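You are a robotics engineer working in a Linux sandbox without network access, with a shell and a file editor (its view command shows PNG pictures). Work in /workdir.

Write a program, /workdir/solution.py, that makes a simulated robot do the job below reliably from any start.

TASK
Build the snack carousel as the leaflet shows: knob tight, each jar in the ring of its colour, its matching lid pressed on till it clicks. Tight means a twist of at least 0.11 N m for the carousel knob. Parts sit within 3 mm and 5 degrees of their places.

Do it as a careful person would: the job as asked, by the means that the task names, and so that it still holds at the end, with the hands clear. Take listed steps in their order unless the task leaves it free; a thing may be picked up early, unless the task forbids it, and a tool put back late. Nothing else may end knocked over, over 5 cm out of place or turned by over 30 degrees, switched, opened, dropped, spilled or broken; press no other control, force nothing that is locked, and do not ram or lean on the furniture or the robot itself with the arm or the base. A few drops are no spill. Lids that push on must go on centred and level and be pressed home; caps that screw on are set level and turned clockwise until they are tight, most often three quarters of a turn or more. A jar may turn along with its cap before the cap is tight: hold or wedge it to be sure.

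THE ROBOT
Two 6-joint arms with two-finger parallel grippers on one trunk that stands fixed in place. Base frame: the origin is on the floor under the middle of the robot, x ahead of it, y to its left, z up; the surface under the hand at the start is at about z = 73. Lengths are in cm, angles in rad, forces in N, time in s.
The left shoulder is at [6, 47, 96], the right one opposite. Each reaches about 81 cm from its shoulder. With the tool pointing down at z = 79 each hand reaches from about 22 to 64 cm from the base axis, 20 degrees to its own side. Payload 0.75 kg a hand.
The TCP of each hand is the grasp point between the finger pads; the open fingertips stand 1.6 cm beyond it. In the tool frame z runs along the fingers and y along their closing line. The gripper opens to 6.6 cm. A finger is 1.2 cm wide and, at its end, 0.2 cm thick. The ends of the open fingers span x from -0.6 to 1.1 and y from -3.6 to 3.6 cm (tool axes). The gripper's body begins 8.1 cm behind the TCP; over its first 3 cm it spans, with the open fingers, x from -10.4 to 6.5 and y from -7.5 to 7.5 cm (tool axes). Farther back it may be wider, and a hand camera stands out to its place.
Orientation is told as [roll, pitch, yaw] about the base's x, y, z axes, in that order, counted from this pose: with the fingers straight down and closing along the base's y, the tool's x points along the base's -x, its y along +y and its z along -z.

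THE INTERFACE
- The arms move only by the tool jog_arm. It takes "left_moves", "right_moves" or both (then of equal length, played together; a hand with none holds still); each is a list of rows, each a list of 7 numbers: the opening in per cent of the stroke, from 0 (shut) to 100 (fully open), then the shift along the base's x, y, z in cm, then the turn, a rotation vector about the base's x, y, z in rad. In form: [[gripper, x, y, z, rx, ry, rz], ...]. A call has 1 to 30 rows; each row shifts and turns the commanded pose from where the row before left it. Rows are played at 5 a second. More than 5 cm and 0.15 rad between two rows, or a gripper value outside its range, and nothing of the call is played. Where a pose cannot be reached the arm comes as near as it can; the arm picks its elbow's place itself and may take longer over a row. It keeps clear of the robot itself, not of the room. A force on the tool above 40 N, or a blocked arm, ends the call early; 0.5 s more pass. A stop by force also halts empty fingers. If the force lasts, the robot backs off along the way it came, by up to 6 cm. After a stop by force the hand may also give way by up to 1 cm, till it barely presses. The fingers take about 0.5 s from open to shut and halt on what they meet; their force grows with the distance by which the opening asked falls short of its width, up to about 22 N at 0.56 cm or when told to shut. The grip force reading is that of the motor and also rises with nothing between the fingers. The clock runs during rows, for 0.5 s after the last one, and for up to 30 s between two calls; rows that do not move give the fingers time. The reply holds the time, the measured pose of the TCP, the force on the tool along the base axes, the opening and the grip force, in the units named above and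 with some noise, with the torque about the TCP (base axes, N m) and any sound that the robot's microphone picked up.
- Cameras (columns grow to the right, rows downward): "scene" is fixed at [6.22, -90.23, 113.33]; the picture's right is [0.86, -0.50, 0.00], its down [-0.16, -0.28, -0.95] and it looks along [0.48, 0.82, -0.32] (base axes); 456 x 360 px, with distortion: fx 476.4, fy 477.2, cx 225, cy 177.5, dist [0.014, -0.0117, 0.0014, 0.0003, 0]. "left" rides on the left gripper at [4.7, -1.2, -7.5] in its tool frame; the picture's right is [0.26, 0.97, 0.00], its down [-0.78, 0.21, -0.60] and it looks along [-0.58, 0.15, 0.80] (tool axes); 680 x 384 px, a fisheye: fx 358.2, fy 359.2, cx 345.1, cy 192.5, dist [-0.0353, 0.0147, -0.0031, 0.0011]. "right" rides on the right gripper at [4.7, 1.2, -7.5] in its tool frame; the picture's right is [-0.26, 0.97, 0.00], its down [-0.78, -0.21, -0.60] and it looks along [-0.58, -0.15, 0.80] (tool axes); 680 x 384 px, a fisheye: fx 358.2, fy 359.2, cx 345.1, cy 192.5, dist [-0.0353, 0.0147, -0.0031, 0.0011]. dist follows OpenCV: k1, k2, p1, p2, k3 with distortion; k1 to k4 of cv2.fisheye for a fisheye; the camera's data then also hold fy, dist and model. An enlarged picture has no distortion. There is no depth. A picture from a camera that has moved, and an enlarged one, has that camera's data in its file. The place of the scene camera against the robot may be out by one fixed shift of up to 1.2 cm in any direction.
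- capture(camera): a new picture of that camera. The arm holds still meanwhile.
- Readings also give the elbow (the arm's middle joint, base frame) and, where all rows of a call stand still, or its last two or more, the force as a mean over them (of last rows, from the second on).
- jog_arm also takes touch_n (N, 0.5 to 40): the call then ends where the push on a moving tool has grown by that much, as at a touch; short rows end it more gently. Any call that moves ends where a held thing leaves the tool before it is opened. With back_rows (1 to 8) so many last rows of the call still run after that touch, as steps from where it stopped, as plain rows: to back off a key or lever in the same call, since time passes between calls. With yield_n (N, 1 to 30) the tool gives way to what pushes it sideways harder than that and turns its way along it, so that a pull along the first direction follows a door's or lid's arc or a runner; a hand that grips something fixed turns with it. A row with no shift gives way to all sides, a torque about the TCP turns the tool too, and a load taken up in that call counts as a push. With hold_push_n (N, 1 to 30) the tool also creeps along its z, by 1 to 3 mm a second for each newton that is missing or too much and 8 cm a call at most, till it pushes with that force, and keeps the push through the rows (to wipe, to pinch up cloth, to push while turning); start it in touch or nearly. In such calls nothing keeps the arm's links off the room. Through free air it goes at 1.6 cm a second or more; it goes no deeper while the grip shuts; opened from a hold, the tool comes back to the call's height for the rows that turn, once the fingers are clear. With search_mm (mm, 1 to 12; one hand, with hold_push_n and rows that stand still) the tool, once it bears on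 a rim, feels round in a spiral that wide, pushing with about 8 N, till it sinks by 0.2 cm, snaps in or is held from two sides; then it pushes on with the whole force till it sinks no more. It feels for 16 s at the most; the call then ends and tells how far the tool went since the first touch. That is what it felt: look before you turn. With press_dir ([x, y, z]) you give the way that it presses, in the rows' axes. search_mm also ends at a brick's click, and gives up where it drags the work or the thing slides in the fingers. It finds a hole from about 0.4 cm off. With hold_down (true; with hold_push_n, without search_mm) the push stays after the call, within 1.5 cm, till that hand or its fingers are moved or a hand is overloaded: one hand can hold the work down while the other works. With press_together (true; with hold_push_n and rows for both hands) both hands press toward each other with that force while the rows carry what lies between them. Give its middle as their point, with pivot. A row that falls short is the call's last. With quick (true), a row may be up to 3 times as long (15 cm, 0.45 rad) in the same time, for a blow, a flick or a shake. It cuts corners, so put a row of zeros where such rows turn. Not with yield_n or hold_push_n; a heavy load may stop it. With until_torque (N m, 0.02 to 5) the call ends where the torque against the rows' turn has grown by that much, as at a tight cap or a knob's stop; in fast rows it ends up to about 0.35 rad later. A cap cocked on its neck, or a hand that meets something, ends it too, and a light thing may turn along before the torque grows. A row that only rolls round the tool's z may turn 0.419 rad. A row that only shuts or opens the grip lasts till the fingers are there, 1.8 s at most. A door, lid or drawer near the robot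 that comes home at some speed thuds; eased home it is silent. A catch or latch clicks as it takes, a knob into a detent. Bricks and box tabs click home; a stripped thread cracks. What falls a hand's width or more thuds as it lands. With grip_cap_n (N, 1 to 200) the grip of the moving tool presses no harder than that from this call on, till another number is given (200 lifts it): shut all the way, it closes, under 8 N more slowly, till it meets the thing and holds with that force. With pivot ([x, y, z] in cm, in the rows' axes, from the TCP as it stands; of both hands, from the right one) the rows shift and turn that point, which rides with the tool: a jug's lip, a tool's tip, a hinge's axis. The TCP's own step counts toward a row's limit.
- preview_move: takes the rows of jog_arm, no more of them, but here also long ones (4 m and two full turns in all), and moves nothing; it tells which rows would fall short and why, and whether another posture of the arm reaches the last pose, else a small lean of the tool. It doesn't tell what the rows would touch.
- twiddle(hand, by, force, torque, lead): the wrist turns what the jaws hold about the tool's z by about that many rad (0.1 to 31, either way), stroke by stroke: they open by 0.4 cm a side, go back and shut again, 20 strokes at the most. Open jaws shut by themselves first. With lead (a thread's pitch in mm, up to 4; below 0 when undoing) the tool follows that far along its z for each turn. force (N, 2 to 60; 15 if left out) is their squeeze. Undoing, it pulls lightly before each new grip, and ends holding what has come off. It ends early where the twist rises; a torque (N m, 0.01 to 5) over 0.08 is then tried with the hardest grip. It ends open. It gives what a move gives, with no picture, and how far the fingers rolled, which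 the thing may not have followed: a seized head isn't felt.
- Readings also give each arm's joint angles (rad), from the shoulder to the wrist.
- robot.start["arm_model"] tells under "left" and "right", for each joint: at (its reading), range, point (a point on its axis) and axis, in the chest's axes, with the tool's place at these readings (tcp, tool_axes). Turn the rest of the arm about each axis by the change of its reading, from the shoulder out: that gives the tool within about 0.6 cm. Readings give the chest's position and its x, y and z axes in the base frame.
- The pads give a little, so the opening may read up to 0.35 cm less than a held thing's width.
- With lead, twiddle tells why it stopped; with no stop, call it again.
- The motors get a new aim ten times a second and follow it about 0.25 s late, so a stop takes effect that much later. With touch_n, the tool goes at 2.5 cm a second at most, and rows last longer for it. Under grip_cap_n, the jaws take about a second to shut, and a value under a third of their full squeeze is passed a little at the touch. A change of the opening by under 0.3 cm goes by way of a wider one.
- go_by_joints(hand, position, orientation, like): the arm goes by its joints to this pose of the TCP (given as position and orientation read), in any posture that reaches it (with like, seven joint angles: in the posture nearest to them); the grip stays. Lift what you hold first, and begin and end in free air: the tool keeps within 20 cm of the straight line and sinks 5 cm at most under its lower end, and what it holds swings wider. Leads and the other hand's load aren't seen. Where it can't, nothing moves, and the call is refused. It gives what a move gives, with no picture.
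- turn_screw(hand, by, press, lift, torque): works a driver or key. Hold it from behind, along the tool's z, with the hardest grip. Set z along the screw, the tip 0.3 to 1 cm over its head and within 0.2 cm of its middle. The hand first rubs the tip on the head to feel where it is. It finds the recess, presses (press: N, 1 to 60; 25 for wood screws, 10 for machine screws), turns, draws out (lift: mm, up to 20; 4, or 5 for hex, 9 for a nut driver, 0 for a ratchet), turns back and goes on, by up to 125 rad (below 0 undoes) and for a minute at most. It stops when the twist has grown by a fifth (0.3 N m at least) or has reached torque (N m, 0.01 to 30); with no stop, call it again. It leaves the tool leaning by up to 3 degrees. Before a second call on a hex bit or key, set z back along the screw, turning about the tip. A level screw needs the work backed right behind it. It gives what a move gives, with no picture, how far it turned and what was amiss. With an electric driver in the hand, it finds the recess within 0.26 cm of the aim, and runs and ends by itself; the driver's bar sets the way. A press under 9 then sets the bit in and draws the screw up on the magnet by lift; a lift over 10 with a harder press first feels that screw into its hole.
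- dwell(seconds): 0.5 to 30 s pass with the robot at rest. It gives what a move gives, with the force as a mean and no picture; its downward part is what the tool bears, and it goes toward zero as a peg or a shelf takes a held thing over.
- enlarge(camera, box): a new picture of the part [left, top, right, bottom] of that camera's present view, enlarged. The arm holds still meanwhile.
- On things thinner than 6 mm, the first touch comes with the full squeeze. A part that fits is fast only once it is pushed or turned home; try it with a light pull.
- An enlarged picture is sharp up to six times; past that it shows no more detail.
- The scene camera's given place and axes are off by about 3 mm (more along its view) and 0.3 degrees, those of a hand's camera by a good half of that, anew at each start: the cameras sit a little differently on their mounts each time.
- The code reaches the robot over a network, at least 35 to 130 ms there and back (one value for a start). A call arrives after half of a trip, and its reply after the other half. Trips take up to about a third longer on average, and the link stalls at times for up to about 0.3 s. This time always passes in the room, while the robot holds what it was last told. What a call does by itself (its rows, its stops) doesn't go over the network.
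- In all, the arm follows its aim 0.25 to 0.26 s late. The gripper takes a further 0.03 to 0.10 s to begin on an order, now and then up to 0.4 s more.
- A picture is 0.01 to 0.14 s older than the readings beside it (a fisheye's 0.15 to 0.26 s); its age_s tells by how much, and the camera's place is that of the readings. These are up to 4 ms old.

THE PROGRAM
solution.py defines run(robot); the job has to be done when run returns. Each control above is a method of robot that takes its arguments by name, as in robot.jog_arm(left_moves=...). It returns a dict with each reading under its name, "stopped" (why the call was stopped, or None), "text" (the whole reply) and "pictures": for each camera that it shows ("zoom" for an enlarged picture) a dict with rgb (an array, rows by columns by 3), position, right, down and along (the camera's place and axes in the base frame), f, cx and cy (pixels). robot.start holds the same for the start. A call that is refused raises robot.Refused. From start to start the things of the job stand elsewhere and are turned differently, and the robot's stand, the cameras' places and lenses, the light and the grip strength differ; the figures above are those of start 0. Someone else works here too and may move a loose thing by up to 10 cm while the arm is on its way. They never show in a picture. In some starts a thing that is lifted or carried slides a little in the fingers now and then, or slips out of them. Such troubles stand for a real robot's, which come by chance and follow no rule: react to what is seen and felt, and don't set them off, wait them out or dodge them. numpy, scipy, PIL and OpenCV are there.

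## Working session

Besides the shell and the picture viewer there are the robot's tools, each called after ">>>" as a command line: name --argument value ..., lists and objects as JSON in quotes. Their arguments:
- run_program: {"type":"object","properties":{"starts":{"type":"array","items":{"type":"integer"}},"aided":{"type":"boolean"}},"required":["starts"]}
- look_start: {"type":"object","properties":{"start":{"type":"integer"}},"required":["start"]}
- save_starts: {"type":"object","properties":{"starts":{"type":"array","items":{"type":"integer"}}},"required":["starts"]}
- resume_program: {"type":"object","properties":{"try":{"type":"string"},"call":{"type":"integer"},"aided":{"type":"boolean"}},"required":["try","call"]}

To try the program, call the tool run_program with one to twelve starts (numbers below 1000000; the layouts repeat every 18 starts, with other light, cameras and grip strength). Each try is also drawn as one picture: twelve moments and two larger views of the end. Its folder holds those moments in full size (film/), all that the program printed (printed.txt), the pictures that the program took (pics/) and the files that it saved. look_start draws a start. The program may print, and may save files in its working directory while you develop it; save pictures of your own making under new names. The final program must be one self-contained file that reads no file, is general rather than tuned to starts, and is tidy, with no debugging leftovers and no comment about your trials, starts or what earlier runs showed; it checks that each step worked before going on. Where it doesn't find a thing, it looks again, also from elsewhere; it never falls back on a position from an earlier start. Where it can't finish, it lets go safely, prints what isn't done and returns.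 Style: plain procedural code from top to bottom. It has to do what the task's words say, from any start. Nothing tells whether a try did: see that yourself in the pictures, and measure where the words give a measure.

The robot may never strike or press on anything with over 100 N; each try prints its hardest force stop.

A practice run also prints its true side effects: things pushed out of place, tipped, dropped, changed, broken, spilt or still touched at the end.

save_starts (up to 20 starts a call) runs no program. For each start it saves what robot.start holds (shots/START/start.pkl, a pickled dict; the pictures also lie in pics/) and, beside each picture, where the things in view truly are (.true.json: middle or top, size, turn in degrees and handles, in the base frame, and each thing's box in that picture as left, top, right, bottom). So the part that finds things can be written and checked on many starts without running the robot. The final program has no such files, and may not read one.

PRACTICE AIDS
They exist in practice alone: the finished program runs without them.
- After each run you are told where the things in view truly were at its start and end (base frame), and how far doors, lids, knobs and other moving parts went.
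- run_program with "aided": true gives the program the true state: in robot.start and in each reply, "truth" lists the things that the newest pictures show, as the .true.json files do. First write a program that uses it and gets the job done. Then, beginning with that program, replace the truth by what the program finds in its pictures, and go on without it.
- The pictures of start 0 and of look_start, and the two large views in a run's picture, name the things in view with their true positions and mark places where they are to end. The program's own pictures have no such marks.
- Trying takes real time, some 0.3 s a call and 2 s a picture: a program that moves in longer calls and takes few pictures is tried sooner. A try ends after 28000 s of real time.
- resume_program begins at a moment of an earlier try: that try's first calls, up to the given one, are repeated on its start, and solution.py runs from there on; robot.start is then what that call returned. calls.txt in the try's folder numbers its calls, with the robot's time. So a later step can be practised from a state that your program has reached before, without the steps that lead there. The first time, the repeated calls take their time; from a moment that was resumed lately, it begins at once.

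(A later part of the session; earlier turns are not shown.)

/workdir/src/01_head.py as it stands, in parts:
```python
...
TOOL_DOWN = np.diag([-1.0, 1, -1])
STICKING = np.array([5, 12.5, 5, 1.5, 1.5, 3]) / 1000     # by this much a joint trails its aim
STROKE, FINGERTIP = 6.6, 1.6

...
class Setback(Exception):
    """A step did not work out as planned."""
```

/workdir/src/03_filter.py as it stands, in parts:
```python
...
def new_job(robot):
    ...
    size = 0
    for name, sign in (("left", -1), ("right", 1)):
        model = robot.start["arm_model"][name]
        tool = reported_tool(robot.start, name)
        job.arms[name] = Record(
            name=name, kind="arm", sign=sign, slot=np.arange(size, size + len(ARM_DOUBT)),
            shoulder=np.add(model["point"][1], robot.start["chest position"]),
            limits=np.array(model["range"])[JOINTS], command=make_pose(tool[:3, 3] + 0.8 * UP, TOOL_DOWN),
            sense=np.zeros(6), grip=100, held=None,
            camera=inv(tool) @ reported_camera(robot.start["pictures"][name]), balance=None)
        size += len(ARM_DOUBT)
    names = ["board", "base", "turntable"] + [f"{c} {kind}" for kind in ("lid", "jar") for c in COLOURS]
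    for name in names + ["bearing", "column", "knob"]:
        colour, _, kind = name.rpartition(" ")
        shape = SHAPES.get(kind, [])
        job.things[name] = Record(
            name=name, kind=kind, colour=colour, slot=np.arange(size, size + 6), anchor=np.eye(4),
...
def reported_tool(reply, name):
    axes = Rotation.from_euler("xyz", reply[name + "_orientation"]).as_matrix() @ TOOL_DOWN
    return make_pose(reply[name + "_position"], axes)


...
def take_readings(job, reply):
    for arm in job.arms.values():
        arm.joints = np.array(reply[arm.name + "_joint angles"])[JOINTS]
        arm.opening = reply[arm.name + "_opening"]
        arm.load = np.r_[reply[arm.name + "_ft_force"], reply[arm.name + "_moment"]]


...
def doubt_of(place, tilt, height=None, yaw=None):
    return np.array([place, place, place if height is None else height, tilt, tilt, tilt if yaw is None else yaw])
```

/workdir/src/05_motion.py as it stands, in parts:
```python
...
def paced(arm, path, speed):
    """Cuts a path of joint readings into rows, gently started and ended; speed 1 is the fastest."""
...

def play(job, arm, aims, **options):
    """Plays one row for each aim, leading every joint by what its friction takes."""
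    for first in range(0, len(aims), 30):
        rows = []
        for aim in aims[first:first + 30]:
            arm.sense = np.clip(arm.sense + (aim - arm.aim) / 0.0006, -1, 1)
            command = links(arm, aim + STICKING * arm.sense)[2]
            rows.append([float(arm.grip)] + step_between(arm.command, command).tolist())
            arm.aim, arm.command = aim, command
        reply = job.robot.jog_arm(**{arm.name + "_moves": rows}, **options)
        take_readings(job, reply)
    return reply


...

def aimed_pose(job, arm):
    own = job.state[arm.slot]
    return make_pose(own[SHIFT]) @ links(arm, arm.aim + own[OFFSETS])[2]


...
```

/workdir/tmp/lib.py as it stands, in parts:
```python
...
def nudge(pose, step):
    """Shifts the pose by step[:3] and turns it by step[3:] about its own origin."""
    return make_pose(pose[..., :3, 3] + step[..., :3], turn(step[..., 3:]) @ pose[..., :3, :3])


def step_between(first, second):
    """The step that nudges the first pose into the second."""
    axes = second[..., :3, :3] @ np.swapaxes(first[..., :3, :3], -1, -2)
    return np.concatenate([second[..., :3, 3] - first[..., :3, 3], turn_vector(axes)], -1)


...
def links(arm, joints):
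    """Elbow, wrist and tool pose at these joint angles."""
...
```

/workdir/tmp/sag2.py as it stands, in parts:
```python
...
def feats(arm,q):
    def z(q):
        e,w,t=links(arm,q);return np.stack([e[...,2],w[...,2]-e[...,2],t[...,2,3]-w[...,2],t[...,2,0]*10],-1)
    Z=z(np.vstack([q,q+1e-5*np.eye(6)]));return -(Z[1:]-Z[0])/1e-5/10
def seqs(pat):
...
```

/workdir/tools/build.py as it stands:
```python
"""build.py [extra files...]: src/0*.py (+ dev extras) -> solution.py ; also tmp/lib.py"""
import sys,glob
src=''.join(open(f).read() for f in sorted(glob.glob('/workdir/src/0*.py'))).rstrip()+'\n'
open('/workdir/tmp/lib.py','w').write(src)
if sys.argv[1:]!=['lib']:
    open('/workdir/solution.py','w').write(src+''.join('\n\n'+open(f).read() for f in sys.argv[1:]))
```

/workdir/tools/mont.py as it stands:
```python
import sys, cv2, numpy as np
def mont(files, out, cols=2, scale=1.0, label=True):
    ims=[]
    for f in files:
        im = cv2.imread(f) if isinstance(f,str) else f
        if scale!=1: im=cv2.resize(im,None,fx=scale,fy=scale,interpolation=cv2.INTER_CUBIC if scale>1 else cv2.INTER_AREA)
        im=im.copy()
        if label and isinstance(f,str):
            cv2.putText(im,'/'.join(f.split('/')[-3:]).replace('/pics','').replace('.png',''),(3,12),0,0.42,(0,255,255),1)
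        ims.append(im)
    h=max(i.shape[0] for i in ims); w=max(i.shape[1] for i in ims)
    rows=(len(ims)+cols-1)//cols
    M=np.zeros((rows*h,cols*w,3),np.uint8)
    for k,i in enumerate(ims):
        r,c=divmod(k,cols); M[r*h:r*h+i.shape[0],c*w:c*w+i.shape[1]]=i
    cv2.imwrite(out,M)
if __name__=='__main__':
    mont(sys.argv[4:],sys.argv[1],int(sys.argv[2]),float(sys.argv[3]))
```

```bash
cd /workdir && cat > tmp/sag5.py <<'EOF'
from sag2 import *
SS=list(seqs('runs/011*'))
for j in range(6):
  for run,arm,D in SS:
    A=[];y=[];big=[]
    qm=D[0]['qc'][j]
    for a,b in zip(D,D[1:]):
        W=[6,15,8,4,4,5][j]/1e3
        for Q in b['Q']: qm=np.clip(qm,Q[j]-W,Q[j]+W)
        s=(b['qc'][j]-qm)/W;dq=b['q'][j]-a['q'][j]
        if abs(s)>.6 and dq*np.sign(s)>.002:
            s=np.sign(s);t=b['F'][j]@[1.6,1,.35,0];A.append([1,t,-s,-s*abs(t)]);y.append((b['q'][j]-b['qc'][j])*1e3);big.append(0 if abs(b['qc']-a['qc']).max()<.045 else 1 if len(b['Q'])<8 else 2)
    A=np.array(A);y=np.array(y);big=np.array(big);x=np.linalg.solve(A.T@A+np.diag([3,.01,1,1]),A.T@y);r=y-A@x
    print(j,run[-2:],arm.name[0],len(y),x,'tau',np.percentile(A[:,1],[5,50,95]),'width',(x[2]+x[3]*np.median(abs(A[:,1]))).round(1),'res',np.array([r[big==k].std() for k in range(3)]),'over',np.array([(-r*A[:,2])[big==k].mean() for k in range(3)]))
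EOF
python3 tmp/sag5.py
```

```text
0 18 l 40 [ 1.5 -0.   5.4 -0. ] tau [-0.  0.  0.] width 5.4 res [1.8 2.1 2. ] over [ 0.1 -1.5  0.2]
0 18 r 34 [-0.2 -0.   5.5  0. ] tau [-0.  0.  0.] width 5.5 res [2.  2.9 1.5] over [-0.8  1.5 -0.5]
0 28 l 32 [-0.8 -0.   5.   0. ] tau [-0.  0.  0.] width 5.0 res [2.8 2.2 1.2] over [-0.8 -0.3  0.7]
0 28 r 41 [-1.2 -0.   4.9  0. ] tau [-0.  0.  0.] width 4.9 res [1.7 2.2 3.1] over [ 0.2 -0.2 -0.4]
1 18 l 61 [-1.   3.2  2.8  1.6] tau [1.7 4.3 6.7] width 9.7 res [1.8 2.  2.6] over [-0.1 -0.1  0.1]
1 18 r 62 [-0.7  3.5  1.6  1.9] tau [1.2 3.8 5.9] width 8.8 res [1.7 1.9 2.3] over [-0.2  0.1  0.2]
1 28 l 65 [-4.   3.4  1.3  1.9] tau [2.1 4.3 7. ] width 9.5 res [2.5 2.3 3. ] over [ 0.5 -0.2 -1.6]
1 28 r 59 [1.  3.5 3.  1.5] tau [1.6 3.9 7.3] width 8.8 res [2.4 2.1 2. ] over [-0.6  0.7  0.3]
2 18 l 42 [-1.2  2.7  2.7  1.5] tau [2.7 3.  3.3] width 7.4 res [3.  2.8 4.5] over [ 1.6  0.1 -1.8]
2 18 r 54 [-0.7  4.   2.2  2.2] tau [2.7 3.  3.3] width 8.7 res [3.1 2.6 3.6] over [ 0.7 -0.8 -0.7]
2 28 l 51 [0.5 2.6 1.9 2.1] tau [2.8 3.  3.3] width 8.1 res [3.9 3.  5.9] over [ 2.  -0.6 -3.4]
2 28 r 43 [-0.5  3.   0.2  2.5] tau [2.5 3.  3.2] width 7.7 res [3.6 2.8 3.8] over [-0.2 -1.5  1.9]
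3 18 l 51 [ 1.8 20.   4.3 -1.6] tau [-0.3  0.1  0.4] width 4.0 res [8.8 4.8 4.5] over [-0.4 -1.1  1.2]
3 18 r 45 [1.1 4.  1.1 5. ] tau [-0.2  0.   0.3] width 2.0 res [4.8 3.1 4.5] over [ 1.7 -1.9 -0.3]
3 28 l 47 [ 0.6 25.6  1.1  2.2] tau [-0.2 -0.1  0.4] width 1.4 res [4.  3.2 3.9] over [ 0.1 -0.3  0.2]
3 28 r 49 [3.6 6.1 0.9 2.1] tau [-0.4 -0.   0.4] width 1.2 res [4.8 4.3 7.8] over [ 0.9 -1.5 -0.1]
4 18 l 48 [ 3.1 14.5  1.5 -0.3] tau [-0.1  0.2  0.4] width 1.4 res [2.8 4.2 3.8] over [-0.3  1.  -0.6]
4 18 r 50 [0.3 7.7 1.8 0.6] tau [-0.1  0.2  0.4] width 2.0 res [4.1 3.4 3.9] over [ 0.8 -1.  -0.2]
4 28 l 51 [ 3.5 22.9  2.9 -4.8] tau [-0.1  0.2  0.4] width 1.9 res [4.3 5.4 4.1] over [ 0.4 -0.5 -0.4]
4 28 r 50 [-0.2  1.5  2.1  2.8] tau [-0.2  0.2  0.4] width 2.7 res [3.7 3.1 4.3] over [ 0.  -0.9  0.7]
5 18 l 55 [-3.7 -0.   5.8  0. ] tau [0. 0. 0.] width 5.8 res [9.8 6.2 7.5] over [ 0.6 -1.3 -0.6]
5 18 r 49 [-3.8  0.   4.3  0. ] tau [0. 0. 0.] width 4.3 res [6.4 4.9 5.1] over [ 1.1 -2.2  0.2]
5 28 l 51 [-2.6 -0.   3.7  0. ] tau [0. 0. 0.] width 3.7 res [5.9 5.3 6.3] over [ 1.3 -1.4 -0.9]
5 28 r 56 [-6.5 -0.   3.4  0. ] tau [0. 0. 0.] width 3.4 res [5.2 5.  9.9] over [ 1.8 -1.  -2.9]
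```

```bash
cd /workdir && cat > tmp/sag6.py <<'EOF'
from sag2 import *
for run,arm,D in seqs('runs/011*'):
    qm=D[0]['q'].copy();E=[];EJ=[]
    for b in D[1:]:
        for Q in b['Q']:
            t=feats(arm,Q)@[1.6,1,.35,0];sag=t*[0,3.3,3.1,12,12,0]/1e3;W=(np.array([5.2,2.2,2.2,1.5,2,4])+abs(t)*[0,1.75,1.9,0,0,0])/1e3
            qm=np.clip(qm,Q+sag-W,Q+sag+W)
        T=links(arm,qm)[2];e=step_between(T,links(arm,b['q'])[2]);E.append(np.r_[e[:3]*10,e[3:]@T[:3,:3]*1e3]);EJ.append((b['q']-qm)*1e3);qm=b['q'].copy()
    E=np.array(E)[:69];EJ=np.array(EJ)[:69];o=0 if arm.name=='right' else 1
    print(run,arm.name,E.mean(0))
    for k in(4,0,1,2): print('  ',k,E[o+k::5].std(0),EJ[o+k::5].std(0))
print(E[:32])
EOF
python3 tmp/sag6.py
```

```text
runs/011_start18 left [-0.2 -0.5  1.1  1.   0.2  2.4]
   4 [0.6 0.5 0.6 1.7 2.9 2.5] [1.9 2.6 4.4 5.2 3.6 6.5]
   0 [0.5 0.5 1.1 3.2 2.1 3. ] [1.8 2.5 2.8 5.8 4.3 7.1]
   1 [0.7 0.5 0.5 2.2 2.8 2.3] [ 1.5  1.8  2.2 12.4  2.5 12.1]
   2 [0.5 0.4 0.7 2.2 3.7 2.8] [ 1.2  2.2  2.4 10.9  3.5 10.7]
runs/011_start18 right [-0.1 -0.  -0.4 -1.4 -0.2 -3.4]
   4 [0.5 0.6 0.7 2.7 2.2 2.5] [1.5 2.1 3.7 4.7 3.9 5.3]
   0 [0.4 0.5 0.6 2.1 2.6 3.2] [2.  2.  3.  3.7 3.1 5.1]
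   1 [0.6 0.5 0.5 2.4 2.1 3.6] [2.  1.8 3.  4.3 4.4 4.6]
   2 [0.4 0.7 0.7 1.7 2.4 3.2] [2.4 1.6 2.3 4.1 2.9 5.5]
runs/011_start28 left [-0.7  0.3  1.2  1.6  1.8  3. ]
   4 [0.9 0.4 0.8 2.2 2.6 2.2] [1.4 2.9 4.6 4.5 4.6 5.8]
   0 [0.4 0.8 0.5 2.6 1.9 2.9] [2.3 2.5 3.2 4.3 5.  5.4]
   1 [0.6 0.7 0.8 2.6 2.4 3.1] [2.5 2.2 2.4 3.2 4.4 5.6]
   2 [0.7 0.5 1.  2.1 3.5 2.6] [1.9 2.6 2.7 4.6 3.3 5.2]
runs/011_start28 right [ 0.3  0.3 -0.2 -2.8 -1.1 -3.3]
   4 [0.8 0.8 0.8 2.4 2.3 3.9] [ 3.4  2.   3.8  8.2  4.8 10.1]
   0 [0.8 0.5 0.4 1.6 2.5 3.3] [2.1 2.2 2.7 4.2 3.7 4.8]
   1 [0.5 0.6 0.7 2.5 2.9 2.7] [1.6 2.9 2.8 3.1 4.  2.8]
   2 [1.  0.6 0.6 3.8 2.4 3.7] [1.7 2.3 3.9 5.1 5.7 5.5]
[[-0.9  1.6 -0.1 -5.3  1.1 -8.4]
 [-0.1 -1.  -0.1 -2.1 -2.4 -1.6]
 [-0.1 -0.4 -0.5 -2.  -2.4 -2.8]
 [-0.1 -0.3 -0.1 -0.2 -3.3 -2.2]
 [-1.2  1.  -1.4 -6.9 -4.   2.5]
 [-0.4  0.3 -1.  -3.8 -1.  -0.3]
 [ 0.1  0.3 -0.3 -4.1 -2.1 -1. ]
 [-0.6  0.5 -1.  -5.7 -3.5 -5. ]
 [-0.1  0.6 -0.6 -2.3 -2.5 -0.4]
 [ 0.1  0.7 -0.1 -3.2 -2.8 -7. ]
 [-0.4  0.4  0.4 -2.2 -0.3 -4.9]
 [ 0.2  0.2  0.2 -2.  -0.5  1.1]
 [ 0.1  0.2 -0.2 -4.5 -1.5 -1.6]
 [-0.6  0.3 -1.3 -2.4  0.4  0.5]
 [ 0.7  0.7  0.  -0.6  1.3  1.7]
 [ 0.4  0.3  0.4 -0.5 -5.6 -2.6]
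 [ 0.1  0.6  0.5  0.6 -1.8 -7.8]
 [-0.4  0.3  0.4 -0.9 -0.6 -2.9]
 [-0.1 -0.2  0.3 -0.4  0.6 -0. ]
 [ 0.4 -0.4 -0.1 -4.2  1.5 -6.8]
 [ 0.4  0.4 -0.6  0.   1.2 -5.4]
 [-0.6  1.2 -1.1 -5.  -1.6 -4.2]
 [ 0.8  1.1 -0.5 -4.9  0.  -3. ]
 [ 0.2  1.5 -0.9 -6.4 -0.1 -8.6]
 [ 0.4 -1.4 -1.  -5.7 -1.1 -3.3]
 [ 0.9 -0.3 -0.4 -3.2 -7.2  0.1]
 [ 0.6  0.3 -0.5 -2.2 -2.4 -5.8]
 [ 0.7  0.8  0.2 -3.  -0.8 -1.8]
 [-0.3  0.2 -0.3 -2.1  0.7 -7.9]
 [ 1.6 -0.  -0.5  1.4 -3.2  1.9]
 [ 0.7  0.7 -0.3 -2.2  1.5  1. ]
 [ 0.9  0.8 -0.   1.4 -1.5 -1.5]]
```

```bash
cd /workdir
python3 - <<'EOF'
p='/workdir/src/01_head.py';s=open(p).read()
s=s.replace("""STICKING = np.array([5, 12.5, 5, 1.5, 1.5, 3]) / 1000     # by this much a joint trails its aim
""","""WEIGHTS = np.array([6, 6.5, 3.5])                         # N, at the elbow, the wrist and the tool
SOFTNESS = np.array([20, 3.3, 3.1, 14, 12, 20]) / 1000    # how far a joint gives for each N m
STICKING = np.array([5.2, 2.2, 2.2, 1.5, 2, 4]) / 1000    # how far friction holds it back
STICKING_UNDER_LOAD = np.array([0, 1.75, 1.9, 0, 0, 0]) / 1000
""");open(p,'w').write(s)
p='/workdir/src/05_motion.py';s=open(p).read()
a=s.index('def play(');b=s.index('def aimed_pose')
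s=s[:a]+'''def joint_torques(arm, joints):
    """What the arm's weight and the burden on its tool put on each joint, in N m."""
    elbow, wrist, tool = links(arm, np.vstack([joints, joints + 1e-5 * np.eye(6)]))
    energy = np.c_[elbow[:, 2], wrist[:, 2], tool[:, 2, 3]] @ (WEIGHTS + [0, 0, arm.burden]) / 100
    return (energy[0] - energy[1:]) / 1e-5


def play(job, arm, aims, **options):
    """Plays one row for each aim, leading every joint by what load and friction take from it."""
    for first in range(0, len(aims), 30):
        rows = []
        for aim in aims[first:first + 30]:
            torques = joint_torques(arm, aim)
            arm.sense = np.clip(arm.sense + (aim - arm.aim) / 0.0006, -1, 1)
            lead = arm.sense * (STICKING + STICKING_UNDER_LOAD * np.abs(torques)) - SOFTNESS * torques
            command = links(arm, aim + lead)[2]
            rows.append([float(arm.grip)] + step_between(arm.command, command).round(7).tolist())
            arm.aim, arm.command = aim, command
        reply = job.robot.jog_arm(**{arm.name + "_moves": rows}, **options)
        take_readings(job, reply)
    return reply


def follow(job, arm, path, speed=1.0, free=True):
    """Moves along a path of joint readings. In free air, what it ends off by corrects later moves."""
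    if not np.isfinite(path).all():
        raise Setback(f"the {arm.name} arm does not reach there")
    aims = paced(arm, np.vstack([arm.aim, path]), speed)
    reply = play(job, arm, np.vstack([aims, aims[-1]]))
    if free:
        error = step_between(links(arm, arm.aim)[2], reported_tool(reply, arm.name))
        noise = doubt_of(0.1, 0.005)
        arm.command = nudge(arm.command, error - 0.75 * np.clip(error, -noise, noise))
        arm.aim = arm.joints
    return reply


'''+s[b:];open(p,'w').write(s)
p='/workdir/src/03_filter.py';s=open(p).read()
s=s.replace("grip=100, held=None,","grip=100, held=None, burden=0.0,");open(p,'w').write(s)
EOF
python3 tools/build.py lib; python3 tools/mont.py tmp/a.png 4 0.7 $(ls runs/010_start21/pics/*.png | grep -v 000_)
```

```text
(no output)
```

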